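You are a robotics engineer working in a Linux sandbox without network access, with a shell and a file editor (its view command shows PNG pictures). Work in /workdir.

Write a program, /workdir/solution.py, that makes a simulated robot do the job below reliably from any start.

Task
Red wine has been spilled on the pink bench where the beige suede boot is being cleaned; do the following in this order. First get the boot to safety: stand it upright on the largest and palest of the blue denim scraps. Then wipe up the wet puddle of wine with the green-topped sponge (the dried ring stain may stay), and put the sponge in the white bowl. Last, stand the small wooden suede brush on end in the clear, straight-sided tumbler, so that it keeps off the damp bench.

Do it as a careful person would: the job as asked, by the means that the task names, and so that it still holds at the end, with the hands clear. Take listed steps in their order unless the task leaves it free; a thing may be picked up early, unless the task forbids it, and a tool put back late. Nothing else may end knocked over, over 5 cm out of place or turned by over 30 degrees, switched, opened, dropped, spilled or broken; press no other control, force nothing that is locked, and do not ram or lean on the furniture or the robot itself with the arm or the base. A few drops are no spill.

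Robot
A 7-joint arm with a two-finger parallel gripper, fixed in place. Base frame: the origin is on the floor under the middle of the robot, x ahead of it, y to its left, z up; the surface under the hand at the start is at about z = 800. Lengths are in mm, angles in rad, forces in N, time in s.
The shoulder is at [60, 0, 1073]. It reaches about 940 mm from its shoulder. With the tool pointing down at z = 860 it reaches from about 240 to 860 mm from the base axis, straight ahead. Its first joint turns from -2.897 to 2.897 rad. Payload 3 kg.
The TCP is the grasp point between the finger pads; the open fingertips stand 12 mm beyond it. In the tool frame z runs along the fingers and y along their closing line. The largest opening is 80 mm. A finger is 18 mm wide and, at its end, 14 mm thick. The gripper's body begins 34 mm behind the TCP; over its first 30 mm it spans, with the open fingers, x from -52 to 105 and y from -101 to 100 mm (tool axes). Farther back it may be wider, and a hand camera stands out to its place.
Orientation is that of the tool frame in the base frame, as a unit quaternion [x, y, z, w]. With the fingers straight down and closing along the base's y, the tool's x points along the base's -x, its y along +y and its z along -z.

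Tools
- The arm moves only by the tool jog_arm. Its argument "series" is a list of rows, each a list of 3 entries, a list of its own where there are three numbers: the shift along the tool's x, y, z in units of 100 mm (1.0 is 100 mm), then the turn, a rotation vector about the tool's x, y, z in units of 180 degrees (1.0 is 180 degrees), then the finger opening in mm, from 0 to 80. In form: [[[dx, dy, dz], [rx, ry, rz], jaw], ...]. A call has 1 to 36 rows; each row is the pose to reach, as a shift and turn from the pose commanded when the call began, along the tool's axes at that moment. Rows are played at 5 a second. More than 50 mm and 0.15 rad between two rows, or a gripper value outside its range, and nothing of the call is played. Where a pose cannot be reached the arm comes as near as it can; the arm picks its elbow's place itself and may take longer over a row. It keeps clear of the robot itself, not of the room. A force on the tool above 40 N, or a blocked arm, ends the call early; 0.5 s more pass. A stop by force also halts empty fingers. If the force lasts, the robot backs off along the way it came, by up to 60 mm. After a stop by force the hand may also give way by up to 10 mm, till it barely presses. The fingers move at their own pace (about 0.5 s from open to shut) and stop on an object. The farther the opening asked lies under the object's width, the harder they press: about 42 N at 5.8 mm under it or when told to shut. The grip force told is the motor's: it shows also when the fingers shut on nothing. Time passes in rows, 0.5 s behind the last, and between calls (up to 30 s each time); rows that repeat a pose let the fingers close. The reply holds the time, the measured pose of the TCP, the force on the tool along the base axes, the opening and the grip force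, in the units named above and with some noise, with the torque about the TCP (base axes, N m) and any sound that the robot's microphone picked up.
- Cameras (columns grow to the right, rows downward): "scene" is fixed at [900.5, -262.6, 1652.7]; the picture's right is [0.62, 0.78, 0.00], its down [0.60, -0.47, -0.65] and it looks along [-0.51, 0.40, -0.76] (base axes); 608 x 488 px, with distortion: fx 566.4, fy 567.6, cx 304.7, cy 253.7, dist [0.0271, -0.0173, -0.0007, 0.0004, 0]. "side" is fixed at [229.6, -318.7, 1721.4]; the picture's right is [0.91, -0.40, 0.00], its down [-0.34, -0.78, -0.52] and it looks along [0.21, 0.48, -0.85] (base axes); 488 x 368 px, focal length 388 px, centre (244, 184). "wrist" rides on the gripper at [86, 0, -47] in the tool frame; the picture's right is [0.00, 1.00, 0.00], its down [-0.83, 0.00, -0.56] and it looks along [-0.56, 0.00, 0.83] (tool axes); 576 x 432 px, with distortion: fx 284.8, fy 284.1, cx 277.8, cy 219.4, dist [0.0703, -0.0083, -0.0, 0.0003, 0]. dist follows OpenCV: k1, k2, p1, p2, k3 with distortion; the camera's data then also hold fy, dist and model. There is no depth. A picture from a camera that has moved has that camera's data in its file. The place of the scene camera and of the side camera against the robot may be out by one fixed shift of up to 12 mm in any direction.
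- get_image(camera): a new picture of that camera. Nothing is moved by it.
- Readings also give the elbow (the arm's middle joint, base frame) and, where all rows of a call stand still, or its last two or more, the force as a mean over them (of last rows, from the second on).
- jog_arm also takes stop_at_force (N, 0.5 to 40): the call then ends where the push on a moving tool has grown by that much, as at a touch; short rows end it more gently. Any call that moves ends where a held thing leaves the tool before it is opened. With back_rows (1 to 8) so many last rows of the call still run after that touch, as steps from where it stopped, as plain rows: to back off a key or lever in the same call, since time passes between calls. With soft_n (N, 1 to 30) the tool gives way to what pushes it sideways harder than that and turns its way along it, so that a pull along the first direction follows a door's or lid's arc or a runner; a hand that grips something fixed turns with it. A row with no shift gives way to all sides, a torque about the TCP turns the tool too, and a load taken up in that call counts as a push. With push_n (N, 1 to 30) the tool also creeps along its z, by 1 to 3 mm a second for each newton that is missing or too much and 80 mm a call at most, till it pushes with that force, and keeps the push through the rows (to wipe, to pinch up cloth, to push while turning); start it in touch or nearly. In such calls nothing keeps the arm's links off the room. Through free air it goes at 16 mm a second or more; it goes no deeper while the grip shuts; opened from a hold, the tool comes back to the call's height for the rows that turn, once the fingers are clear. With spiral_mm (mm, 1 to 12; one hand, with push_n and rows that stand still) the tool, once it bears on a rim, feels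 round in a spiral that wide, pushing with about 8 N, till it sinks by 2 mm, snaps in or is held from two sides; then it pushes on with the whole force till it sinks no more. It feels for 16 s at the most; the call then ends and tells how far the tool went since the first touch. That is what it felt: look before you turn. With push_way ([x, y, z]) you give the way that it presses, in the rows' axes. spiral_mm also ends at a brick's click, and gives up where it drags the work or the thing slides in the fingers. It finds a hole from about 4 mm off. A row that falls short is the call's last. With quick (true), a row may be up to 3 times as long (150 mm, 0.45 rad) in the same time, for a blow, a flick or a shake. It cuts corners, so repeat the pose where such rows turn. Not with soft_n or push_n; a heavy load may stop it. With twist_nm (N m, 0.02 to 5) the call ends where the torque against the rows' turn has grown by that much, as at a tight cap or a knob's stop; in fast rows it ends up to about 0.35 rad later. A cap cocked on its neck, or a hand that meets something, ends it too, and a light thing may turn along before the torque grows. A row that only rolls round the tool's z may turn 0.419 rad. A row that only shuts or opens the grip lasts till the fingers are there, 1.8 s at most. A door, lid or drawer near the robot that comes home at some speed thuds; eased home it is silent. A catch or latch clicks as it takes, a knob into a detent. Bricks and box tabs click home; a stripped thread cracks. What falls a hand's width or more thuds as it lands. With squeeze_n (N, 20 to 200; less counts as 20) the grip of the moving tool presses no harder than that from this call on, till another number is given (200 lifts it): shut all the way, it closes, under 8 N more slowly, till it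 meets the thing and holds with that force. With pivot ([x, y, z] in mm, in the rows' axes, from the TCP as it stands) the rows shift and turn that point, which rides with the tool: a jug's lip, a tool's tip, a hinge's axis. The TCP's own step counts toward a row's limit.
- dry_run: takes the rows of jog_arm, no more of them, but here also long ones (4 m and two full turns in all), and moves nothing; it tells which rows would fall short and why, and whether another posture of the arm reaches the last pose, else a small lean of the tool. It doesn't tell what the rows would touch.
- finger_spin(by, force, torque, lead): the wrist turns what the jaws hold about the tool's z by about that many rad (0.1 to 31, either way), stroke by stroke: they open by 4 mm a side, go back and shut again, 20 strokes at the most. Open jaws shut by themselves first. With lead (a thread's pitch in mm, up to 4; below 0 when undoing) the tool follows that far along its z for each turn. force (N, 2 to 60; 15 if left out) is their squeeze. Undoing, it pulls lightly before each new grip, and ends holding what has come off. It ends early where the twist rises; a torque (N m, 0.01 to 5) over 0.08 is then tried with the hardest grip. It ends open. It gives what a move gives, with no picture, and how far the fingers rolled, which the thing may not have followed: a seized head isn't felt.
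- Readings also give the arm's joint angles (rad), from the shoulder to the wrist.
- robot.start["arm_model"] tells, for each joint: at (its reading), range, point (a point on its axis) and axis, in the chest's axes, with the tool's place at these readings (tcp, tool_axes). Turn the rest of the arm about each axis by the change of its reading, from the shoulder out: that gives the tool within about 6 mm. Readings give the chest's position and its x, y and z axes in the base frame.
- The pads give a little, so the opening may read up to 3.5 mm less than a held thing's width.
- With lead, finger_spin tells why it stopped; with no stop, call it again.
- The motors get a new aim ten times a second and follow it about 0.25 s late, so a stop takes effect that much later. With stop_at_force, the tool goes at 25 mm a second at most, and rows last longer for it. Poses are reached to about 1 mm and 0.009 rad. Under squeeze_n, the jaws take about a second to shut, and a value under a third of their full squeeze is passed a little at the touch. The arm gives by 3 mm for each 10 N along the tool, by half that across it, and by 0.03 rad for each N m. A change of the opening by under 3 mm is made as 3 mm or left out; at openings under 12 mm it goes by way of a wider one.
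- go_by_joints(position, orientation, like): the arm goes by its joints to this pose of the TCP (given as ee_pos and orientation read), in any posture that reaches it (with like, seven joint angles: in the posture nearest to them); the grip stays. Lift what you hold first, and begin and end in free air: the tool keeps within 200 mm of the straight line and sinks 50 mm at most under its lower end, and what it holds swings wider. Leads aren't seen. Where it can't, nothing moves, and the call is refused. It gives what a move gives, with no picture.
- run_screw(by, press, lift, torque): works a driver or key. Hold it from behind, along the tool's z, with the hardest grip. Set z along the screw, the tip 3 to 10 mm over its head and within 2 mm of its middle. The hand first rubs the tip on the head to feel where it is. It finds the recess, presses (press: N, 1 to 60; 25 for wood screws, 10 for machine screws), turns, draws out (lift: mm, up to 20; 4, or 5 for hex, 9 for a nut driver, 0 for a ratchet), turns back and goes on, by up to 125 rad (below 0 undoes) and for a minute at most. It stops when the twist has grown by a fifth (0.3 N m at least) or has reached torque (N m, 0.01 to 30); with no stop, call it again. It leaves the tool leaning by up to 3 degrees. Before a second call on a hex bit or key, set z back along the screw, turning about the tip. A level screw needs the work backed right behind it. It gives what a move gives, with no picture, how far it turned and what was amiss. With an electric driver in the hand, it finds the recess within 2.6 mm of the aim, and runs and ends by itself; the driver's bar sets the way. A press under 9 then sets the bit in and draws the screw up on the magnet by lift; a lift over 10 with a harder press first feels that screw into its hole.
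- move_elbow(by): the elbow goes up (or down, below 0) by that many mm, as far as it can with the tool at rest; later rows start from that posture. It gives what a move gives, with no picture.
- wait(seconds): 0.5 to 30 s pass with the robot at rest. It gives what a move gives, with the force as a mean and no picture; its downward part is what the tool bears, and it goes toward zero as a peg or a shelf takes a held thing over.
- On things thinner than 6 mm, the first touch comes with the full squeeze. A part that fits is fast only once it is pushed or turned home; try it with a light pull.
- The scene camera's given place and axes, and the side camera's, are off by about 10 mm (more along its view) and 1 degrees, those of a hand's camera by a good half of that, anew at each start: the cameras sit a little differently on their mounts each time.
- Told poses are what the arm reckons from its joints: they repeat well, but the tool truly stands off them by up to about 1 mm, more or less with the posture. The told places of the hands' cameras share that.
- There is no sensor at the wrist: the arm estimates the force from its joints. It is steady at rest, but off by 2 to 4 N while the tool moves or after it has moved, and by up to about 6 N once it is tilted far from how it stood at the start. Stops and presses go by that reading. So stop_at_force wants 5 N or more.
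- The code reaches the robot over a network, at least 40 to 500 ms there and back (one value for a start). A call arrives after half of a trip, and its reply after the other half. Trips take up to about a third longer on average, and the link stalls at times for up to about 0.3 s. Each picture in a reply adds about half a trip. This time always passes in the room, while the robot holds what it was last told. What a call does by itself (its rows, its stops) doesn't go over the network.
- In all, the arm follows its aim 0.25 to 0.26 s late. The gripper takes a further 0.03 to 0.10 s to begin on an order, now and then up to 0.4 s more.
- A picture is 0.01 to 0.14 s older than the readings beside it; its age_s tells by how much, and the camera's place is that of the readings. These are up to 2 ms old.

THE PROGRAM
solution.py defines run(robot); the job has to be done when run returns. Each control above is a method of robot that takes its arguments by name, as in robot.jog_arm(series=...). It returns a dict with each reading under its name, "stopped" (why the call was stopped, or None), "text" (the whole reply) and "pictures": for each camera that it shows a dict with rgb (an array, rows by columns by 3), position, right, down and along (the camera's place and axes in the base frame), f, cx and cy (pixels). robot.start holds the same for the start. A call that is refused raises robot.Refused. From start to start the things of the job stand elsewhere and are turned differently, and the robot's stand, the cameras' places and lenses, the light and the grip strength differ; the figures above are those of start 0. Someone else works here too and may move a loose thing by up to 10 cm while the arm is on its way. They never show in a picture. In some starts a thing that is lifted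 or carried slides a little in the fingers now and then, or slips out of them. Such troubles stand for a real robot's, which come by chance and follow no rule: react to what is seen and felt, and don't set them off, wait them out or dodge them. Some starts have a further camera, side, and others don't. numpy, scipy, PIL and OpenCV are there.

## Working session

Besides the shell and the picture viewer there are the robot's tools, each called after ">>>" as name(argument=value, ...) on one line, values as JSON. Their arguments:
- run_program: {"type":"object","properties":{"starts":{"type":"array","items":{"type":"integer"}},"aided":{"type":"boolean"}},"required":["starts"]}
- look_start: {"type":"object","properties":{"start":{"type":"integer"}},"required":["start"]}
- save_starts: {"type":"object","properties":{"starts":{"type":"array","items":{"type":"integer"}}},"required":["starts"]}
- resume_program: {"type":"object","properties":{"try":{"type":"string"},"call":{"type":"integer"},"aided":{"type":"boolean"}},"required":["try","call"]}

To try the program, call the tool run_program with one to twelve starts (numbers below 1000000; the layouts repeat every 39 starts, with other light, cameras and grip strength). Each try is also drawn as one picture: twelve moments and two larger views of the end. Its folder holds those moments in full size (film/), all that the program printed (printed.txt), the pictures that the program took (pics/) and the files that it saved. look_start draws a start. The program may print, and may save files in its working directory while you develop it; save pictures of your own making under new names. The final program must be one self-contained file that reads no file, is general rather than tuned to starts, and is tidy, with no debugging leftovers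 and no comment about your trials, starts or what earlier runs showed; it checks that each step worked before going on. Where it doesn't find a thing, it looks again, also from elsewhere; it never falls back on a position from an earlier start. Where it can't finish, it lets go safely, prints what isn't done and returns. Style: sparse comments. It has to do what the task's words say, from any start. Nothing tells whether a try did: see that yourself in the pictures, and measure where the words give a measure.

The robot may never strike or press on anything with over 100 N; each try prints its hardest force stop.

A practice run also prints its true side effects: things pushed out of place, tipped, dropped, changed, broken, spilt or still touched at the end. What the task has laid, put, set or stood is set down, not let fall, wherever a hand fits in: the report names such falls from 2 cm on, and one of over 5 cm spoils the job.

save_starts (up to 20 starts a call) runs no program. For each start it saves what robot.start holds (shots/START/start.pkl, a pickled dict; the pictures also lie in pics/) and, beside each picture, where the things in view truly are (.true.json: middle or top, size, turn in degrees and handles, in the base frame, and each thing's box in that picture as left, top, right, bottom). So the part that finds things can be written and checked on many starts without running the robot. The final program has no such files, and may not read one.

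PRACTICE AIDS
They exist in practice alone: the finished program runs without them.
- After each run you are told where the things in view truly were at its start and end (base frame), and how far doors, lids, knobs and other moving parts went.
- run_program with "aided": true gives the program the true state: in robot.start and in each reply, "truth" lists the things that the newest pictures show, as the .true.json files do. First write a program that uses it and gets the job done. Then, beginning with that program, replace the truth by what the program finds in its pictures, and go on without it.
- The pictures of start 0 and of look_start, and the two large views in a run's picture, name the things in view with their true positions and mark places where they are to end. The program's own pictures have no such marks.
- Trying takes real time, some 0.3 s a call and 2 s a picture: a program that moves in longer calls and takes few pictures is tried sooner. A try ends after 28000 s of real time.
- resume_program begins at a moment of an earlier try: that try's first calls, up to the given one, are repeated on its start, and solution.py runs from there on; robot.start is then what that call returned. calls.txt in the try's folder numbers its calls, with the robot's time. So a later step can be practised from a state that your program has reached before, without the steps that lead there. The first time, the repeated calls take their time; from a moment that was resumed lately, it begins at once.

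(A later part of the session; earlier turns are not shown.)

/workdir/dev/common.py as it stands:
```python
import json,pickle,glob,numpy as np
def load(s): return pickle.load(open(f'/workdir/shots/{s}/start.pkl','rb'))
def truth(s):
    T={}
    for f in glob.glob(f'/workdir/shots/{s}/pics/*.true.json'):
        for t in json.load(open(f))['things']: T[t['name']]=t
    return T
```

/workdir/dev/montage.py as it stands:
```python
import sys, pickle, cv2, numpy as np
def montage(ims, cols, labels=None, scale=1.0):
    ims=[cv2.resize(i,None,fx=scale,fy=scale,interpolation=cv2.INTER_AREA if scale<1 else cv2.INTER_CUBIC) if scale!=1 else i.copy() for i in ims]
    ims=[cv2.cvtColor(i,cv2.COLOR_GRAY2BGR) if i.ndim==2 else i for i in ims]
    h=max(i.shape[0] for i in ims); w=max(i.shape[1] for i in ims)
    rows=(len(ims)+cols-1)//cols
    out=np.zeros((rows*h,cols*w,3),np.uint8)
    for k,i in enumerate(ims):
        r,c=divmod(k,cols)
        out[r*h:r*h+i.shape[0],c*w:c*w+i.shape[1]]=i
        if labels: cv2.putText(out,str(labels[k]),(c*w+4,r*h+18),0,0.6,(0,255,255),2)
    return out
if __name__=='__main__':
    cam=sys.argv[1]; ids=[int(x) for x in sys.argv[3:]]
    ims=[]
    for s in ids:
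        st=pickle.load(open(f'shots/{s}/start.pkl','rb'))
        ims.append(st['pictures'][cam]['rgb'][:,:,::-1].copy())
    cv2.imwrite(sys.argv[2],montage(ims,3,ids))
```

```bash
cd /workdir && sed -n 260,510p src/d_job.py; cat src/z_dev.py
```

```text
        poses = [(cost, on_bench(xy, heading_of(self.taken_from)) @ inv(self.hold)) for cost, xy in places]
        return [(cost, [raised(T, 40), T]) for cost, T in poses]

    def let_go(self):
        """Set down what is still in the fingers, and take the hand up."""
        arm = self.arm
        if self.still_held():
            try:
                arm.play(glide(arm.pose, raised(arm.pose, 20)))
                self.lower(raised(self.carry(self.free_places())[-1], -8))
            except Trouble:
                if self.still_held():
                    height = apply(arm.pose @ self.hold, self.held.body.points)[:, 2].min() - BENCH
                    arm.play(glide(arm.pose, raised(arm.pose, -height - 5), 12), stop_at_force=7)
            if self.still_held():
                thing = self.held
                self.release(self.opening)
                thing.pose = on_bench(thing.pose[:2, 3], heading_of(thing.pose))
        arm.rise()
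        arm.grip(80)

    def achieve(self, step, done):
        """Try a step till it is seen to be done, looking the bench over after each mishap."""
        reason = "it does not stay so"
        for _ in range(10):
            try:
                step()
            except (Trouble, self.robot.Refused) as trouble:
                reason = trouble
                self.let_go()
                views = list(self.wide_views((-0.65, 0, 0.65)))
                for thing in self.things:
                    if thing.loose:
                        self.spot(thing, views)
            if done():
                return
        raise Trouble(reason)


class Job(Worker):
    def stand_boot(self):
        arm, wall = self.arm, frame((-7, 0, 168), (0, -0.075, 0))
        self.take(self.boot, [(4 * abs(tilt), wall @ hand((0, 0, 0), side, tilt))
                              for side in (np.pi / 2, -np.pi / 2) for tilt in (0, 0.25, -0.25)], 52, 115, 0)
        self.lift(44)
        way = self.carry(self.boot_places())
        arm.move(way[1], step=10)
        self.lower(raised(way[-1], -8))
        self.release(52)
        self.boot.pose = on_bench(self.boot.pose[:2, 3], heading_of(self.boot.pose))
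        arm.play(glide(arm.pose, raised(arm.pose, 65)))

    def boot_places(self):
        """Poses across the scrap's corners that leave the hand room at the sponge, the puddle and the bowl."""
        diagonal = np.arctan2(*self.scrap.face.half[::-1])
        sites = np.array([self.sponge.place[:2], self.wine.mean(0), self.bowl.place[:2]])
        points, goals = self.boot.body.points, []
        for yaw, aside in itertools.product(np.radians(np.arange(0, 360, 15)), ((0, 0), (0, 12), (0, -12), (12, 0), (-12, 0))):
            askew = abs(np.arcsin(abs(np.sin(yaw))) - diagonal)
            P = self.scrap.pose @ frame(turn=(0, 0, yaw)) @ frame((*aside, 2))
            gaps = norm(apply(P, points)[:, None, :2] - sites, axis=2) + np.maximum(60 - points[:, 2:], 0)
            crowding = (np.maximum((130, 170, 125) - gaps.min(0), 0) / 25) ** 2
            goals.append((6 * askew + norm(aside) / 8 + crowding.sum(),
                          [raised(P @ inv(self.hold), height) for height in (42, 35, 0)]))
        return sorted(goals, key=lambda goal: goal[0])[:40]

    def boot_stands(self):
        views = list(self.views_around(self.scrap.place, (1.3, -1.3)))
        for thing in (self.boot, self.scrap):
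            if not self.spot(thing, views, 300):
                self.find(thing)
        return norm((self.boot.place - self.scrap.place)[:2]) < 25

    def take_sponge(self):
        grips = [(6 * abs(tilt) + 10 * abs(roll), frame((0, 0, 24), (roll, 0, 0)) @ hand((0, 0, 0), side, tilt))
                 for side in (0, np.pi) for tilt in (0, -0.3, 0.2) for roll in (0, 0.2, -0.2)]
        self.take(self.sponge, grips, 80, 130, 32)
        # The pads square the sponge to themselves.
        self.hold = frame(turn=(-np.arcsin(self.hold[1, 2]), 0, 0)) @ self.hold
        self.lift(25)

    def wipe(self):
        arm = self.arm
        self.take_sponge()
        for press in ((3, 6), (4, 7), (6, 8), (8, 8)):
            way = self.carry(self.strokes())[1:]
            fingertips = apply(way[0], hand_points(round(arm.width))[0])[:, 2].min() - BENCH
            way = [raised(T, -min(depth, fingertips - 4)) for T, depth in zip(way, np.linspace(*press, len(way)))]
            arm.move(way[0], step=10)
            arm.follow(through(way, 22))
            self.lift(28)
            self.look_for_wine()
            if len(self.wet) < 8:
                break
        if not self.bench_dry():
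            raise Trouble("some wine stays on the bench")

    def strokes(self):
        """For each heading, strokes along the fingers' closing line over the clear patch that covers most wine."""
        obstacles, goals = self.obstacles(), []
        stops = lattice(np.arange(-36, 37, 12), np.arange(-48, 49, 16), [0])[:, :, 0]
        spans = list(itertools.combinations_with_replacement(range(7), 2))
        wet = np.c_[self.wet, np.full(len(self.wet), BENCH)][::len(self.wet) // 200 + 1]
        for yaw in np.radians(np.arange(0, 360, 15)):
            site = on_bench(self.wet.mean(0), yaw)
            local, patches = apply(inv(site), wet)[:, :2], []
            worries = np.array([[worry(self.clearance([site @ frame(stop) @ inv(self.hold)], obstacles, self.arm.width))
                                 for stop in lane] for lane in stops])
            for (a, b), (c, d) in itertools.product(spans, spans):
                if d - c > 1:
                    cover = np.minimum(local - stops[a, c, :2], stops[b, d, :2] - local) + (42, 24)
                    cost = 60 * np.clip(1 - cover.min(1) / 14, 0, 1).mean() + 0.05 * (b - a) + 0.3 * abs(d - c - 4)
                    patches.append((cost + worries[a:b + 1, c:d + 1].max(), cost, a, b, c, d))
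            _, cost, a, b, c, d = min(patches)
            way = [site @ frame(stops[lane, end]) @ inv(self.hold) for lane in {a, b} for end in (c, d) * 4]
            goals.append((cost, [raised(way[0], 25), *way]))
        return goals

    def look_for_wine(self):
        """Keep as wet what still looks so, or does not show from anywhere."""
        centre, grid = self.wine.mean(0), Grid(self.wine.mean(0), 130, 2.0)
        puddle = cKDTree(self.wine).query(grid.places(np.ones((grid.size,) * 2)))[0].reshape(grid.size, -1) < 8
        views, headings = [], heading_of(self.arm.pose) + np.arange(8) * np.pi / 4
        for _ in range(3):
            self.carry([(0, [hand((*(centre + 80 * unit(heading)), 970), heading, -0.3)]) for heading in headings])
            headings = headings[np.abs(wrap(headings - heading_of(self.arm.pose))) > 1]
            views.append(self.picture())
            hits, looks = tally(self.sights(views), "wine", grid)
            self.wet = grid.places(puddle & ((hits > 0.5) | (looks < 0.5)))
            if (puddle & (looks < 0.5)).sum() < 5:
                break

    def bench_dry(self):
        return len(self.wet) < 0.03 * len(self.wine)

    def bowl_sponge(self):
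        if self.held is not self.sponge:
            self.take_sponge()
        goal = self.bring(self.bowl_places, self.bowl)[-1]
        self.arm.move(raised(goal, 20), step=20)
        self.lower(raised(goal, -4))
        self.release(70)
        self.arm.move(raised(self.arm.pose, 130))

    def bowl_places(self):
        """Poses in the bowl, best with the hand's bulk on the near side: clear glass may stand beyond."""
        across, goals = np.r_[unit(bearing(self.bowl.place) - np.pi / 2), 0], []
        for yaw, lean in itertools.product(np.radians(np.arange(0, 360, 30)), (0, 0.15, 0.3)):
            T = frame(self.bowl.pose[:3, 3] + (0, 0, 34), lean * across) @ frame((0, 0, -16), (0, 0, yaw)) @ inv(self.hold)
            outreach = radius(apply(T, hand_points(32)[1])).max()
            goals.append((8 * lean + max(outreach - 800, 0) / 25, [raised(T, 70), T]))
        return goals

    def sponge_in_bowl(self):
        views = list(self.views_around(self.bowl.place, (0.7, -0.7)))
        if not self.spot(self.bowl, views, 260):
            self.find(self.bowl)
        shares = []
        for view in views:
            inside = shrunk(view.shadow(self.bowl.face.pieces, self.bowl.pose), 3) & view.seen
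            inside &= ~view.shadow(self.boot.body.pieces, self.boot.pose)
            shares.append((inside & (view.colours["green"] | view.colours["tan"])).sum() / max(inside.sum(), 500))
        self.sponge.loose = max(shares) < 0.15
        return not self.sponge.loose

    def take_brush(self):
        """Grip it aslant at one end; where there is no room for that, in the middle, to lay it elsewhere."""
        ends = [frame(turn=(0, 0, yaw)) for yaw in (0, np.pi)]
        try:
            self.take(self.brush, [(6 * abs(slant - 0.72), end @ hand((49, 0, 20), 0, -slant))
                                   for end in ends for slant in (0.82, 0.72, 0.6, 0.5, 0.4, 0.3)], 62, 110, 0)
        except NoWay:
            self.take(self.brush, [(abs(x) / 30 + 3 * abs(tilt), end @ hand((x, 0, 25), 0, tilt))
                                   for end in ends for x in (0, 30, -30) for tilt in (0, -0.3, 0.2)], 56, 110, 0)
            raise
        self.lift(25)

    def stand_brush(self):
        arm = self.arm
        self.take_brush()
        for _ in range(4):
            above, goal = self.bring(self.tumbler_places, self.tumbler)
            arm.move(above, step=25)
            hold = self.hold
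            self.check_hold()
            goal = goal @ hold @ inv(self.hold)
            if apart(goal, above)[1] > 0.15:
                continue
            arm.move(raised(goal, 118), raised(goal, 104), step=25)
            if arm.touch(raised(goal, 52), 7) < 4 and self.tumbler.surrounds(self.picture()) and self.lower(goal) < 14:
                self.release(56)
                arm.move(raised(arm.pose, 40) @ frame((0, 0, -20)), step=15)
                return
            arm.move(raised(goal, 118), step=20)
        raise Trouble("the brush does not go into the tumbler")

    def tumbler_places(self):
        """Poses with the brush's free end down: aside for a look at the rim, above the tumbler, and in it."""
        upright = frame((0, 0, 68), (0, -np.pi / 2 * np.sign(inv(self.hold)[0, 3]), 0)) @ frame(-self.brush.body.centre)
        goals = []
        for yaw, side in itertools.product(np.radians(np.arange(0, 360, 15)), (88, -88)):
            T = on_bench(self.tumbler.pose[:2, 3], yaw) @ upright @ inv(self.hold)
            T = raised(T, max(BENCH + 114 - apply(T, hand_points(40)[0])[:, 2].min(), 0))
            goals.append((0, [raised(T, 125) @ frame((0, side, 0), (0, 0.6, 0)), raised(T, 118), T]))
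        return goals

    def brush_in_tumbler(self):
        views = list(self.views_around(self.tumbler.place, (1.0, -1.0)))
        if not self.spot(self.tumbler, views, 260):
            self.find(self.tumbler)
        axis, shares = apply(self.tumbler.pose, np.linspace((0, 0, 70), (0, 0, 120), 20)), []
        for view in views:
            pixels = np.round(view.project(axis)).T[::-1]
            brush = grown(view.colours["tan"] | view.colours["dark"], 2) & view.open
            shares.append(ndimage.map_coordinates(brush, pixels, order=0).mean())
        self.brush.loose = min(shares) < 0.6
        if not self.brush.loose:
            self.brush.pose = self.tumbler.pose @ frame((0, 0, 68), (0, np.pi / 2, 0)) @ frame(-self.brush.body.centre)
        return not self.brush.loose


def run(robot):
    job = Job(robot)
    steps = [("the boot is not on the pale denim scrap", job.stand_boot, job.boot_stands),
             ("the wine is not wiped up", job.wipe, job.bench_dry),
             ("the sponge is not in the bowl", job.bowl_sponge, job.sponge_in_bowl),
             ("the brush is not in the tumbler", job.stand_brush, job.brush_in_tumbler)]
    undone = [step[0] for step in steps]
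    try:
        job.survey()
        for text, step, done in steps:
            job.achieve(step, done)
            undone.remove(text)
        for text, step, done in steps[:-1]:
            undone.append(text)
            if not done():
                job.achieve(step, done)
            undone.remove(text)
    except (Trouble, robot.Refused) as trouble:
        print(f"Not done ({trouble}): {'; '.join(undone)}.")
        with contextlib.suppress(Trouble, robot.Refused):
            job.let_go()


# ================================================================ development only
import pickle, time, traceback
_F = None; _LOG = []; _T = {}; _now = [0.0]
_NAMES = {'boot': 'suede boot', 'sponge': 'sponge', 'bowl': 'white bowl', 'brush': 'suede brush', 'tumbler': 'tumbler', 'pale denim scrap': 'pale denim scrap', 'scrap': 'pale denim scrap'}
def _fmt(a):
    if isinstance(a, np.ndarray) and a.shape == (4, 4):
        return '<%s %s>' % (' '.join('%.1f' % x for x in a[:3, 3]), ' '.join('%.1f' % x for x in np.degrees(Rotation.from_matrix(a[:3, :3]).as_rotvec())))
    if isinstance(a, (float, np.floating)): return '%.2f' % a
    if isinstance(a, np.ndarray): return np.array2string(a, precision=2, suppress_small=True)
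    return str(a)
def trace(*a):
    if _F: print('%6.1f' % _now[0], *map(_fmt, a), file=_F, flush=True)
class _Spy:
    def __init__(s, robot): s._r = robot; s.start = robot.start; s.Refused = robot.Refused; s.last = robot.start; s.n = 0; s.truth(robot.start)
    def truth(s, o):
        for t in o.get('truth') or []:
            if t['name'] == 'mop sole': continue
            old = _T.get(t['name']); _T[t['name']] = t
            if old and norm(np.array(old['centre']) - t['centre']) > 6:
                trace('      ~truth', t['name'], old['centre'], '->', t['centre'], 'yaw', t.get('yaw'), 'tilt', t.get('tilt'))
    def __getattr__(s, name):
        def call(**kw):
            try: o = getattr(s._r, name)(**kw)
            except s.Refused as e:
                trace('  REFUSED', name, str(e)[:200]); raise
            s.n += 1; _now[0] = o.get('time_s', _now[0])
            if name == 'get_image':
                p = dict(o['pictures'][kw['camera']]); l = s.last
                p.update(ee=(np.array(l['ee_pos']), Rotation.from_quat(l['orientation']).as_matrix()), truth=o.get('truth'), cam=kw['camera'], w=l['grip_width'], t=_now[0], n=s.n, held=_J[0].held and _J[0].held.name, hold=_J[0].hold)
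                _LOG.append(p); trace('  #%d pic %d' % (s.n, len(_LOG) - 1), kw['camera'])
            elif name == 'dry_run': trace('  #%d dry' % s.n, str(o.get('would fall short'))[:150])
            else:
                s.last = o; T = frame(o['ee_pos']); T[:3, :3] = Rotation.from_quat(o['orientation']).as_matrix()
                trace('  #%d' % s.n, name[:3], len(kw.get('series', ())), *[f'{k}={v}' for k, v in kw.items() if k in ('stop_at_force', 'push_n')], np.round(o['ee_pos']).astype(int), 'h%d t%d' % (np.degrees(heading_of(T)), np.degrees(np.arccos(-T[2, 2].clip(-1, 1)))), 'F', o['force'], 'w', o['grip_width'], o['grasp_force'], 'q', np.round(o['joint angles'], 1), (o['stopped'] or '')[:70],
                      *[f'{k}={str(v)[:120]}' for k, v in o.items() if k not in ('stopped', 'text', 'time_s', 'ee_pos', 'orientation', 'force', 'wrist_torque', 'grip_width', 'grasp_force', 'joint angles', 'elbow', 'chest position', 'chest axes', 'truth', 'pictures', 'mean force', 'stops so far') and not k.startswith('joints allow')])
            s.truth(o)
            return o
        return call
_J = [None]
def _err(thing):
    t = _T.get(_NAMES.get(thing.name))
    if not t or thing.pose is None: return ''
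    return 'err %s yaw %s' % (np.round(thing.place[:2] - t['centre'][:2], 1), round(np.degrees(wrap(heading_of(thing.pose) - np.radians(t['yaw'])))) if 'yaw' in t and thing.name in ('boot', 'brush') else '')
def _wrap(cls, name, show):
    f = getattr(cls, name)
    def g(self, *a, **k):
        t = time.process_time()
        try: r = f(self, *a, **k)
        except Exception as e:
            trace('!!', name, type(e).__name__, str(e)[:100]); raise
        trace(name, *show(self, a, r), 'cpu %.1f' % (time.process_time() - t)); return r
    setattr(cls, name, g)
_wrap(Worker, 'spot', lambda s, a, r: (a[0].name, r, a[0].pose, _err(a[0]), 'm', a[0].pose is not None and a[0].match(s.sights(a[1], a[0]), a[0].pose)))
_wrap(Worker, 'watch', lambda s, a, r: (a[0].name, r))
_wrap(Worker, 'survey', lambda s, a, r: ('middle', np.degrees(s.middle), 'mount', s.mount, 'scrap', _err(s.scrap), s.scrap.face.half * 2, 'wine', s.wine.mean(0), len(s.wine) * 4, 'clutter', len(s.clutter)))
_wrap(Worker, 'carry', lambda s, a, r: ())
_wrap(Worker, 'reach_over', lambda s, a, r: (a[0].name,))
def _hold(s):
    t = _T.get(_NAMES[s.held.name]); P = s.arm.pose @ s.hold
    return (s.held.name, 'off', t and np.round(np.array(t['centre']) - apply(P, s.held.body.centre)), 'tilt', t and t.get('tilt'), 'w', s.arm.width, s.hold)
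_wrap(Worker, 'check_hold', lambda s, a, r: _hold(s))
_wrap(Worker, 'lower', lambda s, a, r: (r,))
_wrap(Worker, 'let_go', lambda s, a, r: ())
_wrap(Job, 'look_for_wine', lambda s, a, r: (len(s.wet),))
for _n in ('stand_boot', 'wipe', 'bowl_sponge', 'stand_brush'): _wrap(Job, _n, lambda s, a, r: ())
for _n in ('boot_stands', 'sponge_in_bowl', 'brush_in_tumbler'): _wrap(Job, _n, lambda s, a, r: (r,))
_calibrate = calibrate
def calibrate(views):
    r = _calibrate(views); trace('calibrate', len(views), *r); return r
_choose = choose
def choose(options, strain):
    n = [0]; res = {}
    def st(o): n[0] += 1; res[id(o)] = strain(o); return res[id(o)]
    t = time.process_time(); r = _choose(options, st)
    trace('   choose', len(options), 'evals', n[0], 'cost', [float(c) for c, o in options if o is r][0], 'strain', float(res[id(r)]), *[x for x in r if not isinstance(x, list)], 'cpu %.1f' % (time.process_time() - t)); return r
_init = Worker.__init__
def _init2(self, robot): _J[0] = self; _init(self, robot)
Worker.__init__ = _init2
_run = run
def run(robot):
    global _F
    _F = open('trace.txt', 'w'); cv2.setNumThreads(1)
    try: _run(_Spy(robot))
    except Exception:
        trace(traceback.format_exc()); print('CRASH', traceback.format_exc()[-200:])
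    j = _J[0]
    for p in _LOG: p['rgb'] = cv2.imencode('.png', np.ascontiguousarray(p['rgb']))[1]
    pickle.dump(dict(pics=_LOG, mount=j.mount, outline=j.outline, clutter=j.clutter, wine=j.wine, pink=j.pink), open('log.pkl', 'wb'))
```

```bash
cd /workdir && ls dev runs | head -120; cat dev/off.py; cat dev/lp.py; cat dev/sum.py; cat dev/slides.py
```

```text
dev:
a_geometry_fit.py
ba.py
cal.py
cols.py
common.py
d_job_v1.py
fitboot.py
hull.npy
hull.py
kin.py
lib0.py
lib1.py
lp.py
montage.py
moves.py
mpics.py
off.py
off1.py
slides.py
sum.py
t1.py

runs:
003_start0
004_start0
004_start14
004_start7
004_start9
005_start0
006_start0
007_start0
008_start0
009_start0
010_start1
010_start2
010_start3
010_start4
010_start5
010_start6
010_start7
010_start8
011_start8
012_start10
012_start11
012_start12
012_start7
012_start8
012_start9
013_start132
013_start172
013_start212
013_start252
013_start292
013_start332
013_start372
013_start412
013_start452
013_start492
013_start52
013_start92
014_start132
014_start292
014_start492
014_start532
014_start572
014_start612
014_start652
014_start92
"""offline helpers: source without the dev section, logs as Views"""
import sys,pickle,glob,json,time
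sys.path.insert(0,'/workdir/dev')
exec(''.join(open(f).read() for f in sorted(glob.glob('/workdir/src/[a-d]_*.py'))))
from montage import montage
from common import truth,load
from lp import pics
np.set_printoptions(precision=1,suppress=True,linewidth=200)
cv2.setNumThreads(1)
def trace(*a): pass
def tool(p):
    T=frame(p['ee'][0]); T[:3,:3]=p['ee'][1]; return T
class Fake:
    def __init__(s,n): s.start=load(n%39)
def runs(*pats): return sorted(sum([glob.glob('/workdir/runs/'+a+'*') for a in pats],[]),key=lambda d:(d.split('_')[0],int(d.split('start')[1])))
def number(d): return int(d.split('start')[1])
def mk(L,i,outline=True):
    p=L['pics'][i]; v=View(p,tool(p),p['w'],L['pink']); v.settle(np.eye(4) if L['mount'] is None else L['mount'],L['outline'] if outline else None); v.p=p
    v.bgr=cv2.undistort(np.ascontiguousarray(p['rgb'][...,::-1]),v.K,np.array(p['dist'],float)); v.T={t['name']:t for t in p['truth'] or []}
    return v
def overlay(v,*masks):
    im=v.bgr.copy()
    for m,c in zip(masks,[(0,255,0),(255,0,255),(255,255,0),(0,255,255)]): im[m&~shrunk(m,1)]=c
    return im
def show(ims,cols,scale=0.6,labels=None): cv2.imwrite('/workdir/view/m.png',montage(ims,cols,labels,scale))
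def worker(d,n=7):
    L=pics(d); w=Job(Fake(number(d))); w.mount,w.outline,w.pink=L['mount'],L['outline'],L['pink']
    V=[mk(L,i) for i in range(n)]; w.settle(V)
    for t in w.things: w.spot(t,V)
    return w,V,L
def topmap(V,C,centre=None,half=520,step=2.4):
    g=Grid(centre,half,step); im=np.stack([sum(v.from_above(v.bgr[...,c]*v.seen,g) for v in V)/np.maximum(sum(v.from_above(v.seen,g) for v in V),1e-3) for c in range(3)],-1).astype(np.uint8)
    px=lambda p:np.round((p[...,:2]-g.corner)/g.step).astype(np.int32)
    for c in C[np.argsort(C[:,2])]: cv2.circle(im,tuple(int(a) for a in px(c)),1,tuple(int(x) for x in cv2.applyColorMap(np.uint8([[min(255,(c[2]-800)*255/200)]]),cv2.COLORMAP_JET)[0,0]),-1)
    return im,px
"""usage: lp.py rundir 'index-expr' cols scale : montage of logged pictures"""
import sys,pickle,cv2,numpy as np,glob
sys.path.insert(0,'/workdir/dev')
from montage import montage
def pics(d):
    L=pickle.load(open(d+'/log.pkl','rb'))
    for p in L['pics']: p['rgb']=cv2.imdecode(p['rgb'],1)
    return L
if __name__=='__main__':
    P=pics(sys.argv[1])['pics']; N=len(P); idx=[i%N for i in eval(sys.argv[2]) if i<N]
    cv2.imwrite('/workdir/view/m.png',montage([P[i]['rgb'][...,::-1].copy() for i in idx],int(sys.argv[3]),['%d #%d'%(i,P[i]['n']) for i in idx],float(sys.argv[4])))
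"""notable lines of traces"""
import sys,re,glob
for d in sorted(sum([glob.glob('/workdir/runs/'+a+'*') for a in sys.argv[1:]],[]),key=lambda d:(d.split('_')[0],int(d.split('start')[1]))):
    try: L=open(d+'/trace.txt').read().splitlines()
    except Exception: print(d,'no trace'); continue
    print('==',d.split('/')[-1],'layout',int(d.split('start')[1])%39,L[-1][:7])
    for l in L:
        w=l.split(); show=False
        if len(w)<2: continue
        if w[1]=='watch': show=float(w[-3])>20
        elif w[1]=='spot':
            m=re.search(r'err \[\s*(\S+)\s+(\S+)\s*\]',l); show='False' in l or (m and max(abs(float(m[1])),abs(float(m[2])))>8)
        elif w[1]=='calibrate': show=int(w[-1])<150
        elif w[1]=='choose': show=float(w[6])+float(w[8])>5
        elif w[1]=='look_for_wine': show=int(w[2])>0
        elif w[1]=='lower': show=float(w[2])>12
        elif w[1]=='check_hold':
            m=re.search(r'off \[(.*?)\]',l); show=bool(m) and max(abs(float(x)) for x in m[1].split())>8; l=l.split('<')[0]
        elif w[1].startswith('#'): show=('stopped' in l and 'stop_at' not in l and not('left the tool' in l and 'jog 3' in l)) or 'out of reach' in l or 'sound' in l or 'heard' in l
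        elif w[1] in('survey','carry','reach_over'): show=w[1]!='survey' and float(w[-1])>4
        elif w[1] in('boot_stands','sponge_in_bowl','brush_in_tumbler'): show='False' in l
        elif w[1] in('~truth','stand_boot','wipe','bowl_sponge','stand_brush'): show=False
        else: show=True
        if show: print('  ',re.sub(r' q \[.*?\]| cpu [01]\.\d','',l.strip())[:170])
exec(open('/workdir/dev/off.py').read())
N={'boot':'suede boot','sponge':'sponge','brush':'suede brush'}
for d in runs(*sys.argv[1:]):
    L=pickle.load(open(d+'/log.pkl','rb')); w=None; first=None; out=[]; last=None
    for i,p in enumerate(L['pics']):
        if not p['held']: first=None; continue
        t={t['name']:t for t in p['truth'] or []}.get(N[p['held']])
        if not t: continue
        c=apply(inv(tool(p)),np.array(t['centre']))
        if first is None or first[0]!=p['held']:
            first=(p['held'],apply(p['hold'],np.array({'boot':[0,0,94.],'sponge':[0,0,16.],'brush':[0,0,16.5]}[p['held']]))); last=first[1]
        if norm(c-last)>6: out.append('%s pic %d t%.0f %s w%.0f'%(p['held'],i,p['t'],np.round(c-first[1]),p['w'])); last=c
    print(d.split('/')[-1],'; '.join(out))
```

```bash
cd /workdir && for s in 292 532; do echo == $s; grep -n "stand_brush\|slipped\|left the tool\|~truth suede brush" runs/014_start$s/trace.txt | cut -c1-200 | head -50; done
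```

```text
== 292
158: 123.4       ~truth suede brush [436.0, -351.0, 817.0] -> [436.0, -351.0, 842.0] yaw -172.00 tilt 0
162: 128.5   #82 jog 34 [ 461 -236 1052] h37 t2 F [0.5, 0.0, -0.5] w 0.00 28.80 q [-0.4 -0.2 -0.2  2.4  0.   1.  -1.2] stopped in row 17: the held thing left the tool; the commanded pose is heard=thud
163: 128.5       ~truth suede brush [436.0, -351.0, 842.0] -> [501.0, -138.0, 821.0] yaw -112.00 tilt 4
164: 128.5 !! carry Trouble stopped in row 17: the held thing left the tool; the commanded pose is now the measured one
165: 128.5 !! stand_brush Trouble stopped in row 17: the held thing left the tool; the commanded pose is now the measured one
167: 129.6       ~truth suede brush [501.0, -138.0, 821.0] -> [499.0, -133.0, 816.0] yaw -105.00 tilt 0
203: 157.0       ~truth suede brush [498.0, -132.0, 817.0] -> [498.0, -133.0, 841.0] yaw -106.00 tilt 0
207: 161.1   #105 jog 36 [ 485 -179  983] h-105 t41 F [-1.1, 1.3, -2.9] w 0.00 19.40 q [-0.4  0.  -0.2  2.3  0.7  1.2  0.8] stopped in row 5: the held thing left the tool; the commanded pose is  stopp
208: 161.1       ~truth suede brush [498.0, -133.0, 841.0] -> [545.0, -191.0, 816.0] yaw -105.00 tilt 180
209: 161.1 !! carry Trouble stopped in row 5: the held thing left the tool; the commanded pose is now the measured one
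210: 161.1 !! stand_brush Trouble stopped in row 5: the held thing left the tool; the commanded pose is now the measured one
303: 256.9 !! stand_brush Trouble the brush could not be reached
394: 348.7 !! stand_brush Trouble the brush could not be reached
491: 443.6 !! stand_brush Trouble the brush could not be reached
585: 538.5 !! stand_brush Trouble the brush could not be reached
676: 631.1 !! stand_brush Trouble the brush could not be reached
770: 725.2 !! stand_brush Trouble the brush could not be reached
861: 817.6 !! stand_brush Trouble the brush could not be reached
952: 908.1 !! stand_brush Trouble the brush could not be reached
== 532
151: 132.1       ~truth suede brush [468.0, 65.0, 817.0] -> [468.0, 64.0, 841.0] yaw -106.00 tilt 0
155: 139.3   #79 jog 36 [ 291  238 1054] h138 t11 F [0.0, 0.9, 2.0] w 0.00 26.90 q [ 0.8 -0.7  0.1  2.7 -0.1  1.1 -1.5] stopped in row 25: the held thing left the tool; the commanded pose is heard=thu
156: 139.3       ~truth suede brush [468.0, 64.0, 841.0] -> [365.0, 361.0, 821.0] yaw -73.00 tilt 84
157: 139.3 !! carry Trouble stopped in row 25: the held thing left the tool; the commanded pose is now the measured one
158: 139.3 !! stand_brush Trouble stopped in row 25: the held thing left the tool; the commanded pose is now the measured one
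314: 298.4 !! stand_brush Trouble the brush could not be reached
489: 483.1 !! stand_brush Trouble the brush could not be reached
664: 669.2 !! stand_brush Trouble the brush could not be reached
839: 854.4 !! stand_brush Trouble the brush could not be reached
1014:1037.9 !! stand_brush Trouble the brush could not be reached
1189:1223.2 !! stand_brush Trouble the brush could not be reached
1364:1407.4 !! stand_brush Trouble the brush could not be reached
1539:1592.2 !! stand_brush Trouble the brush could not be reached
1714:1777.5 !! stand_brush Trouble the brush could not be reached
```

```bash
cd /workdir && sed -n 135,250p runs/014_start292/trace.txt | cut -c1-190; echo; sed -n 140,185p runs/014_start532/trace.txt | cut -c1-190
```

```text
 107.0   #68 go_ 0 [ 419  508 1100] h91 t25 F [0.2, 1.2, -2.0] w 70.50 0.00 q [ 1.   0.5  0.1  1.3 -0.3  1.8 -0.5] 
 107.0   #69 pic 26 wrist
 109.8   #70 go_ 0 [ 470  468 1101] h11 t25 F [0.9, 1.5, -2.5] w 70.50 0.10 q [ 0.8  0.5 -0.   1.3  0.2  1.8  0.6] 
 109.8   #71 pic 27 wrist
 109.8 spot bowl True <445.7 489.2 800.0 0.0 0.0 0.0> err [-0.3 -0.8] yaw  m 1.00 cpu 0.0
 109.8 sponge_in_bowl True cpu 0.2
 109.8    choose 36 evals 18 cost 2.52 strain 0.14 <49.0 0.0 20.0 -0.0 -162.8 -0.0> 0 cpu 0.1
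 113.7   #72 go_ 0 [ 485 -344 1100] h8 t0 F [0.4, 0.1, -1.0] w 70.50 0.00 q [-0.5 -0.  -0.2  2.  -0.   1.1 -0.8] 
 115.6   #73 jog 6 [ 485 -344  930] h8 t16 F [1.1, 1.3, -0.8] w 62.40 0.20 q [-0.5  0.3 -0.2  2.  -0.2  1.  -0.7] 
 115.6 reach_over brush cpu 0.1
 115.6   #74 pic 28 wrist
 115.6 spot brush True <436.3 -351.0 800.0 0.0 0.0 8.2> err [0.3 0. ] yaw -180 m 1.00 cpu 0.0
 115.6 watch brush 0.71 cpu 0.1
 117.1   #75 jog 2 [ 484 -343  860] h8 t17 F [-1.1, 0.0, -0.9] w 62.40 0.10 q [-0.5  0.4 -0.2  2.1 -0.2  0.9 -0.6] 
 117.1   #76 pic 29 wrist
 117.1 spot brush True <434.5 -351.1 800.0 0.0 0.0 8.1> err [-1.5 -0.1] yaw -180 m 1.00 cpu 0.0
 117.1 watch brush 1.79 cpu 0.1
 120.4   #77 jog 11 stop_at_force=10 [ 483 -344  819] h8 t17 F [-0.3, 0.1, -0.8] w 62.40 0.00 q [-0.5  0.5 -0.2  2.1 -0.2  0.8 -0.6] 
 120.4   #78 pic 30 wrist
 120.4 spot brush True <434.0 -351.1 800.0 0.0 0.0 8.2> err [-2.  -0.1] yaw -180 m 1.00 cpu 0.0
 120.4 watch brush 0.53 cpu 0.1
 122.3   #79 jog 3 [ 483 -344  819] h8 t17 F [-0.2, 0.0, -0.7] w 39.90 37.20 q [-0.5  0.5 -0.2  2.1 -0.2  0.8 -0.6] 
 123.4   #80 jog 2 [ 483 -344  845] h8 t17 F [0.5, -0.8, -2.4] w 39.90 36.70 q [-0.5  0.4 -0.2  2.1 -0.2  0.9 -0.6] 
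 123.4       ~truth suede brush [436.0, -351.0, 817.0] -> [436.0, -351.0, 842.0] yaw -172.00 tilt 0
 123.4   #81 pic 31 wrist
 123.4 check_hold brush off [ 1. -0. -0.] tilt 0 w 39.90 <41.3 -0.2 32.8 -0.3 162.8 0.6> cpu 0.5
 123.4    choose 1440 evals 22 cost 0.43 strain 0.00 0 0 False cpu 0.3
 128.5   #82 jog 34 [ 461 -236 1052] h37 t2 F [0.5, 0.0, -0.5] w 0.00 28.80 q [-0.4 -0.2 -0.2  2.4  0.   1.  -1.2] stopped in row 17: the held thing left the tool; the commanded pose is hear
 128.5       ~truth suede brush [436.0, -351.0, 842.0] -> [501.0, -138.0, 821.0] yaw -112.00 tilt 4
 128.5 !! carry Trouble stopped in row 17: the held thing left the tool; the commanded pose is now the measured one
 128.5 !! stand_brush Trouble stopped in row 17: the held thing left the tool; the commanded pose is now the measured one
 129.6   #83 jog 2 [ 461 -236 1100] h37 t0 F [-0.1, 0.7, -1.3] w 0.00 28.70 q [-0.4 -0.3 -0.1  2.3 -0.   1.1 -1.2] 
 129.6       ~truth suede brush [501.0, -138.0, 821.0] -> [499.0, -133.0, 816.0] yaw -105.00 tilt 0
 131.3   #84 jog 3 [ 461 -235 1100] h37 t0 F [0.0, 0.6, -1.4] w 80.10 0.00 q [-0.4 -0.3 -0.1  2.3 -0.   1.1 -1.2] 
 131.3 let_go cpu 0.0
 133.8   #85 go_ 0 [ 339 -258 1260] h-42 t8 F [-1.1, -0.2, -0.2] w 80.10 0.00 q [-0.7 -0.4 -0.   2.  -0.   1.7  0. ] 
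 133.8   #86 pic 32 wrist
 136.1   #87 go_ 0 [ 439  -36 1260] h-5 t8 F [-1.7, -1.3, -2.3] w 80.10 0.00 q [-0.1 -0.4  0.   2.  -0.   1.7 -0. ] 
 136.1   #88 pic 33 wrist
 138.3   #89 go_ 0 [ 383  200 1260] h31 t8 F [0.1, 0.0, 0.1] w 80.10 0.00 q [ 0.5 -0.4  0.   2.   0.   1.7 -0. ] 
 138.3   #90 pic 34 wrist
 138.3 spot boot True <693.7 253.6 800.0 0.0 0.0 139.8> err [-0.3 -0.4] yaw 1 m 0.97 cpu 0.0
 138.3 spot bowl True <444.7 487.8 800.0 0.0 0.0 0.0> err [-1.3 -2.2] yaw  m 1.00 cpu 0.0
 138.3 spot brush True <498.2 -132.7 800.0 0.0 0.0 74.9> err [-0.8  0.3] yaw 180 m 0.98 cpu 0.3
 138.3 spot tumbler True <336.0 -43.5 800.0 0.0 0.0 0.0> err [ 0.  -0.5] yaw  m 1.87 cpu 0.0
 140.9   #91 go_ 0 [ 428  -16 1100] h48 t25 F [1.4, 0.8, -1.5] w 80.10 0.10 q [ 0.  -0.4  0.1  2.4 -0.3  1.5 -0.7] 
 140.9   #92 pic 35 wrist
 144.0   #93 go_ 0 [ 416  -99 1100] h-66 t26 F [0.2, 0.6, -1.8] w 80.10 0.30 q [-0.3 -0.4 -0.1  2.4  0.3  1.5  0.7] 
 144.0   #94 pic 36 wrist
 144.0 spot tumbler True <336.0 -43.0 800.0 0.0 0.0 0.0> err [0. 0.] yaw  m 1.75 cpu 0.0
 144.0 brush_in_tumbler False cpu 0.1
 144.0    choose 36 evals 2 cost 0.00 strain 0.08 <-49.0 0.0 20.0 168.5 -0.0 63.4> 0 cpu 0.0
 146.4   #95 go_ 0 [ 486 -180 1100] h-105 t0 F [-1.0, 0.9, 0.2] w 80.10 0.00 q [-0.4 -0.3  0.   2.3  0.   1.1  1.4] 
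 149.1   #96 jog 10 [ 485 -180  929] h-105 t41 F [-0.7, -1.1, -1.6] w 62.10 0.00 q [-0.4  0.1 -0.2  2.3  0.8  1.1  0.7] 
 149.1 reach_over brush cpu 0.0
 149.1   #97 pic 37 wrist
 149.1 spot brush True <499.1 -133.0 800.0 0.0 0.0 74.5> err [0.1 0. ] yaw 179 m 1.00 cpu 0.0
 149.1 watch brush 1.32 cpu 0.1
 150.7   #98 jog 2 [ 487 -180  860] h-105 t41 F [-2.9, 0.9, 1.1] w 62.10 0.00 q [-0.4  0.3 -0.2  2.3  0.9  1.   0.6] 
 150.7   #99 pic 38 wrist
 150.7 spot brush True <499.0 -132.2 800.0 0.0 0.0 74.4> err [0.  0.8] yaw 179 m 1.00 cpu 0.0
 150.7 watch brush 0.79 cpu 0.1
 154.0   #100 jog 11 stop_at_force=10 [ 486 -179  820] h-105 t41 F [-3.6, 0.6, -0.7] w 62.10 0.20 q [-0.4  0.4 -0.2  2.3  0.9  1.   0.5] 
 154.0   #101 pic 39 wrist
 154.0 spot brush True <499.5 -131.2 800.0 0.0 0.0 74.6> err [0.5 1.8] yaw 180 m 1.00 cpu 0.0
 154.0 watch brush 1.19 cpu 0.1
 155.9   #102 jog 3 [ 486 -179  820] h-105 t41 F [-3.3, 1.1, 2.7] w 39.90 36.80 q [-0.4  0.4 -0.2  2.3  0.9  1.   0.5] 
 157.0   #103 jog 2 [ 486 -179  844] h-105 t41 F [-0.6, 1.5, -3.1] w 39.90 36.90 q [-0.4  0.3 -0.2  2.3  0.9  1.   0.5] 
 157.0       ~truth suede brush [498.0, -132.0, 817.0] -> [498.0, -133.0, 841.0] yaw -106.00 tilt 0
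 157.0   #104 pic 40 wrist
 157.0 check_hold brush off [-1. -1.  1.] tilt 0 w 39.90 <23.2 0.2 47.6 168.4 0.0 63.6> cpu 0.4
 157.0    choose 1440 evals 116 cost 1.10 strain 0.32 0 0 True cpu 1.7
 161.1   #105 jog 36 [ 485 -179  983] h-105 t41 F [-1.1, 1.3, -2.9] w 0.00 19.40 q [-0.4  0.  -0.2  2.3  0.7  1.2  0.8] stopped in row 5: the held thing left the tool; the commanded pose is 
 161.1       ~truth suede brush [498.0, -133.0, 841.0] -> [545.0, -191.0, 816.0] yaw -105.00 tilt 180
 161.1 !! carry Trouble stopped in row 5: the held thing left the tool; the commanded pose is now the measured one
 161.1 !! stand_brush Trouble stopped in row 5: the held thing left the tool; the commanded pose is now the measured one
 162.0   #106 jog 1 [ 485 -179 1010] h-105 t41 F [-2.9, 1.4, -2.7] w 0.00 19.70 q [-0.4 -0.  -0.2  2.3  0.7  1.3  0.8] 
 164.1   #107 jog 7 [ 485 -179 1101] h-105 t0 F [-1.3, 1.2, -1.9] w 0.00 19.60 q [-0.4 -0.3  0.   2.3 -0.   1.1  1.4] 
 165.8   #108 jog 3 [ 485 -179 1101] h-105 t0 F [-1.2, 1.3, -1.8] w 80.10 0.00 q [-0.4 -0.3  0.   2.3 -0.   1.1  1.4] 
 165.8 let_go cpu 0.0
 168.6   #109 go_ 0 [ 339 -258 1260] h-42 t8 F [-1.8, -0.2, -0.5] w 80.10 0.10 q [-0.7 -0.4 -0.   2.  -0.   1.7  0. ] 
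 168.6   #110 pic 41 wrist
 171.0   #111 go_ 0 [ 438  -36 1260] h-5 t8 F [-0.5, 0.4, -1.5] w 80.10 0.00 q [-0.1 -0.4 -0.   2.   0.   1.7 -0. ] 
 171.0   #112 pic 42 wrist
 173.3   #113 go_ 0 [ 383  200 1260] h31 t8 F [-0.2, 0.3, -1.0] w 80.10 0.00 q [ 0.5 -0.4  0.   2.   0.   1.7 -0. ] 
 173.3   #114 pic 43 wrist
 173.3 spot boot True <693.1 254.1 800.0 0.0 0.0 139.4> err [-0.9  0.1] yaw 0 m 0.98 cpu 0.0
 173.3 spot bowl True <445.3 488.6 800.0 0.0 0.0 0.0> err [-0.7 -1.4] yaw  m 1.00 cpu 0.0
 173.3 spot brush True <539.5 -189.6 800.0 0.0 0.0 75.2> err [-5.5  1.4] yaw -180 m 0.82 cpu 0.3
 173.3 spot tumbler True <336.0 -43.0 800.0 0.0 0.0 0.0> err [0. 0.] yaw  m 1.86 cpu 0.0
 175.9   #115 go_ 0 [ 429  -15 1100] h48 t25 F [-1.0, 0.6, -2.0] w 80.10 0.00 q [ 0.  -0.4  0.1  2.4 -0.3  1.5 -0.7] 
 175.9   #116 pic 44 wrist
 178.9   #117 go_ 0 [ 416  -98 1100] h-66 t25 F [-1.2, -0.3, -2.2] w 80.10 0.10 q [-0.3 -0.4 -0.1  2.4  0.3  1.5  0.7] 
 178.9   #118 pic 45 wrist
 178.9 spot tumbler True <336.0 -43.0 800.0 0.0 0.0 0.0> err [0. 0.] yaw  m 1.76 cpu 0.0
 178.9 brush_in_tumbler False cpu 0.1
 178.9    choose 36 evals 1 cost 0.00 strain 0.23 <49.0 0.0 20.0 -0.0 -138.7 -0.0> 0 cpu 0.0
 183.3   #119 go_ 0 [ 553 -142 1100] h75 t0 F [0.1, -0.3, -0.2] w 80.10 0.10 q [-0.3 -0.1 -0.   2.1 -0.   1.1 -1.6] 
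 185.8   #120 jog 9 [ 552 -142  931] h74 t41 F [-0.1, 1.1, -2.0] w 62.10 0.00 q [-0.2  0.2  0.1  2.2 -0.9  1.1 -0.8] 
 185.8 reach_over brush cpu 0.0
 185.8   #121 pic 46 wrist
 185.8 spot brush False <539.5 -189.6 800.0 0.0 0.0 75.2> err [-5.5  1.4] yaw -180 m 0.67 cpu 0.1
 185.8 watch brush inf cpu 0.1
 187.3   #122 jog 2 [ 551 -142 1009] h75 t40 F [-0.9, 0.6, -2.1] w 62.10 0.10 q [-0.2  0.1  0.1  2.2 -0.8  1.2 -1. ] 
 189.4   #123 jog 6 [ 552 -141 1100] h75 t0 F [0.7, 0.5, -0.3] w 62.10 0.10 q [-0.2 -0.1 -0.   2.2 -0.   1.1 -1.6] 
 192.4   #124 go_ 0 [ 549 -193 1100] h-21 t25 F [-0.3, 0.9, -2.0] w 62.10 0.00 q [-0.4  0.2 -0.   1.7  0.   1.7 -0. ] 
 192.4   #125 pic 47 wrist
 192.4 spot brush True <546.0 -183.8 800.0 0.0 0.0 72.7> err [1.  7.2] yaw 178 m 0.77 cpu 0.0
 192.4    choose 36 evals 1 cost 0.00 strain 0.15 <49.0 0.0 20.0 -0.0 -138.7 -0.0> 0 cpu 0.0
 195.8   #126 go_ 0 [ 560 -137 1100] h72 t0 F [-0.1, 0.4, -1.0] w 62.10 0.00 q [-0.3 -0.1  0.   2.1  0.   1.1 -1.5] 
 198.5   #127 jog 10 [ 561 -136  930] h72 t41 F [0.1, -0.7, -0.4] w 62.10 0.00 q [-0.2  0.2  0.2  2.2 -0.8  1.1 -0.8] 
 198.5 reach_over brush cpu 0.0
 198.5   #128 pic 48 wrist
 198.5 spot brush False <546.0 -183.8 800.0 0.0 0.0 72.7> err [1.  7.2] yaw 178 m 0.68 cpu 0.1
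 198.5 watch brush inf cpu 0.1
 200.2   #129 jog 3 [ 560 -137 1011] h72 t41 F [-1.2, 1.6, -2.2] w 62.10 0.10 q [-0.2  0.1  0.2  2.2 -0.8  1.2 -0.9] 

 123.8 watch brush 1.53 cpu 0.1
 125.5   #72 jog 2 [481 112 860] h74 t41 F [-2.2, 3.0, 3.2] w 61.90 0.00 q [ 0.3  0.3  0.2  2.3 -0.6  1.2 -0.4] 
 125.5   #73 pic 27 wrist
 125.5 spot brush True <467.8 64.0 800.0 0.0 0.0 73.9> err [-0.2 -1. ] yaw 180 m 1.00 cpu 0.0
 125.5 watch brush 0.76 cpu 0.1
 128.8   #74 jog 10 stop_at_force=10 [482 111 820] h73 t41 F [-2.3, 2.2, 1.3] w 61.90 0.10 q [ 0.3  0.4  0.2  2.2 -0.7  1.1 -0.4] 
 128.8   #75 pic 28 wrist
 128.8 spot brush True <468.3 66.5 800.0 0.0 0.0 73.9> err [0.3 1.5] yaw 180 m 1.00 cpu 0.0
 128.8 watch brush 2.51 cpu 0.1
 130.9   #76 jog 3 [481 111 820] h73 t41 F [-2.4, 2.0, 1.3] w 40.00 34.80 q [ 0.3  0.4  0.2  2.2 -0.7  1.1 -0.4] 
 132.1   #77 jog 2 [481 110 845] h73 t41 F [-1.2, 1.7, 0.5] w 40.00 35.20 q [ 0.3  0.4  0.2  2.3 -0.6  1.2 -0.4] 
 132.1       ~truth suede brush [468.0, 65.0, 817.0] -> [468.0, 64.0, 841.0] yaw -106.00 tilt 0
 132.1   #78 pic 29 wrist
 132.1 check_hold brush off [ 0.  1. -0.] tilt 0 w 40.00 <23.6 -0.1 47.5 0.0 138.7 -0.0> cpu 0.5
 132.1    choose 1440 evals 40 cost 0.63 strain 0.51 0 0 False cpu 0.6
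 139.3   #79 jog 36 [ 291  238 1054] h138 t11 F [0.0, 0.9, 2.0] w 0.00 26.90 q [ 0.8 -0.7  0.1  2.7 -0.1  1.1 -1.5] stopped in row 25: the held thing left the tool; the commanded pose is hea
 139.3       ~truth suede brush [468.0, 64.0, 841.0] -> [365.0, 361.0, 821.0] yaw -73.00 tilt 84
 139.3 !! carry Trouble stopped in row 25: the held thing left the tool; the commanded pose is now the measured one
 139.3 !! stand_brush Trouble stopped in row 25: the held thing left the tool; the commanded pose is now the measured one
 140.7   #80 jog 2 [ 311  259 1100] h138 t0 F [-0.7, 0.7, -0.4] w 0.00 27.40 q [ 0.8 -0.6  0.   2.6  0.   1.2 -1.6] 
 142.5   #81 jog 3 [ 311  258 1100] h138 t0 F [-1.0, 0.3, 0.9] w 79.60 0.10 q [ 0.8 -0.6  0.   2.6  0.   1.2 -1.6] 
 142.5 let_go cpu 0.0
 145.7   #82 go_ 0 [ 434   66 1260] h9 t8 F [-0.2, 1.1, 1.6] w 79.60 0.00 q [ 0.2 -0.4  0.   2.   0.   1.7 -0. ] 
 145.7   #83 pic 30 wrist
 148.2   #84 go_ 0 [ 318  279 1260] h47 t8 F [-0.9, 1.4, 0.9] w 79.60 0.00 q [ 0.8 -0.4  0.   2.   0.   1.7 -0. ] 
 148.2   #85 pic 31 wrist
 150.8   #86 go_ 0 [  97  378 1260] h84 t8 F [-1.2, 1.9, 0.3] w 79.60 0.00 q [ 1.5 -0.4 -0.   2.  -0.   1.7  0. ] 
 150.8   #87 pic 32 wrist
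 150.8 spot boot True <310.6 597.2 800.0 0.0 0.0 95.1> err [0.6 1.2] yaw -1 m 0.95 cpu 0.0
 150.8 spot bowl True <50.8 707.3 800.0 0.0 0.0 -0.0> err [-1.2 -1.7] yaw  m 0.88 cpu 0.0
 150.8 spot brush False <315.3 215.8 800.0 0.0 0.0 138.3> err [ -49.7 -145.2] yaw -149 m 0.00 cpu 0.3
 150.8 spot tumbler True <143.5 262.5 800.0 0.0 0.0 0.0> err [-0.5  0.5] yaw  m 1.74 cpu 0.0
 153.6   #88 go_ 0 [ 131  362 1100] h129 t26 F [-1.1, 2.4, 0.8] w 79.60 0.00 q [ 1.4 -0.4  0.1  2.4 -0.3  1.5 -0.7] 
 153.6   #89 pic 33 wrist
 156.9   #90 go_ 0 [ 212  337 1100] h15 t25 F [-1.0, 1.7, 1.5] w 79.60 0.10 q [ 1.  -0.4 -0.   2.4  0.3  1.5  0.7] 
 156.9   #91 pic 34 wrist
 156.9 spot tumbler True <143.5 262.5 800.0 0.0 0.0 0.0> err [-0.5  0.5] yaw  m 1.68 cpu 0.0
 156.9 brush_in_tumbler False cpu 0.1
 156.9    choose 36 evals 1 cost 0.00 strain 0.06 <-49.0 0.0 20.0 168.5 -0.0 63.4> 0 cpu 0.0
 159.3   #92 go_ 0 [ 365  191 1100] h-42 t0 F [0.4, 1.6, 2.0] w 79.60 0.00 q [ 0.6 -0.6 -0.   2.6  0.   1.2  1.3] 
 162.1   #93 jog 10 [352 183 929] h-41 t41 F [-0.5, 0.0, 3.2] w 61.60 0.00 q [ 0.7 -0.1 -0.4  2.6  0.6  1.1  0.6] 
 162.1 reach_over brush cpu 0.0
 162.1   #94 pic 35 wrist
 162.1 spot brush True <356.7 359.7 800.0 0.0 0.0 110.6> err [-8.3 -1.3] yaw -176 m 0.77 cpu 0.1
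 162.1 watch brush 177.46 cpu 0.1
 162.1    choose 36 evals 3 cost 0.50 strain 0.12 <-49.0 0.0 20.0 168.5 -0.0 63.4> 0.50 cpu 0.0
```

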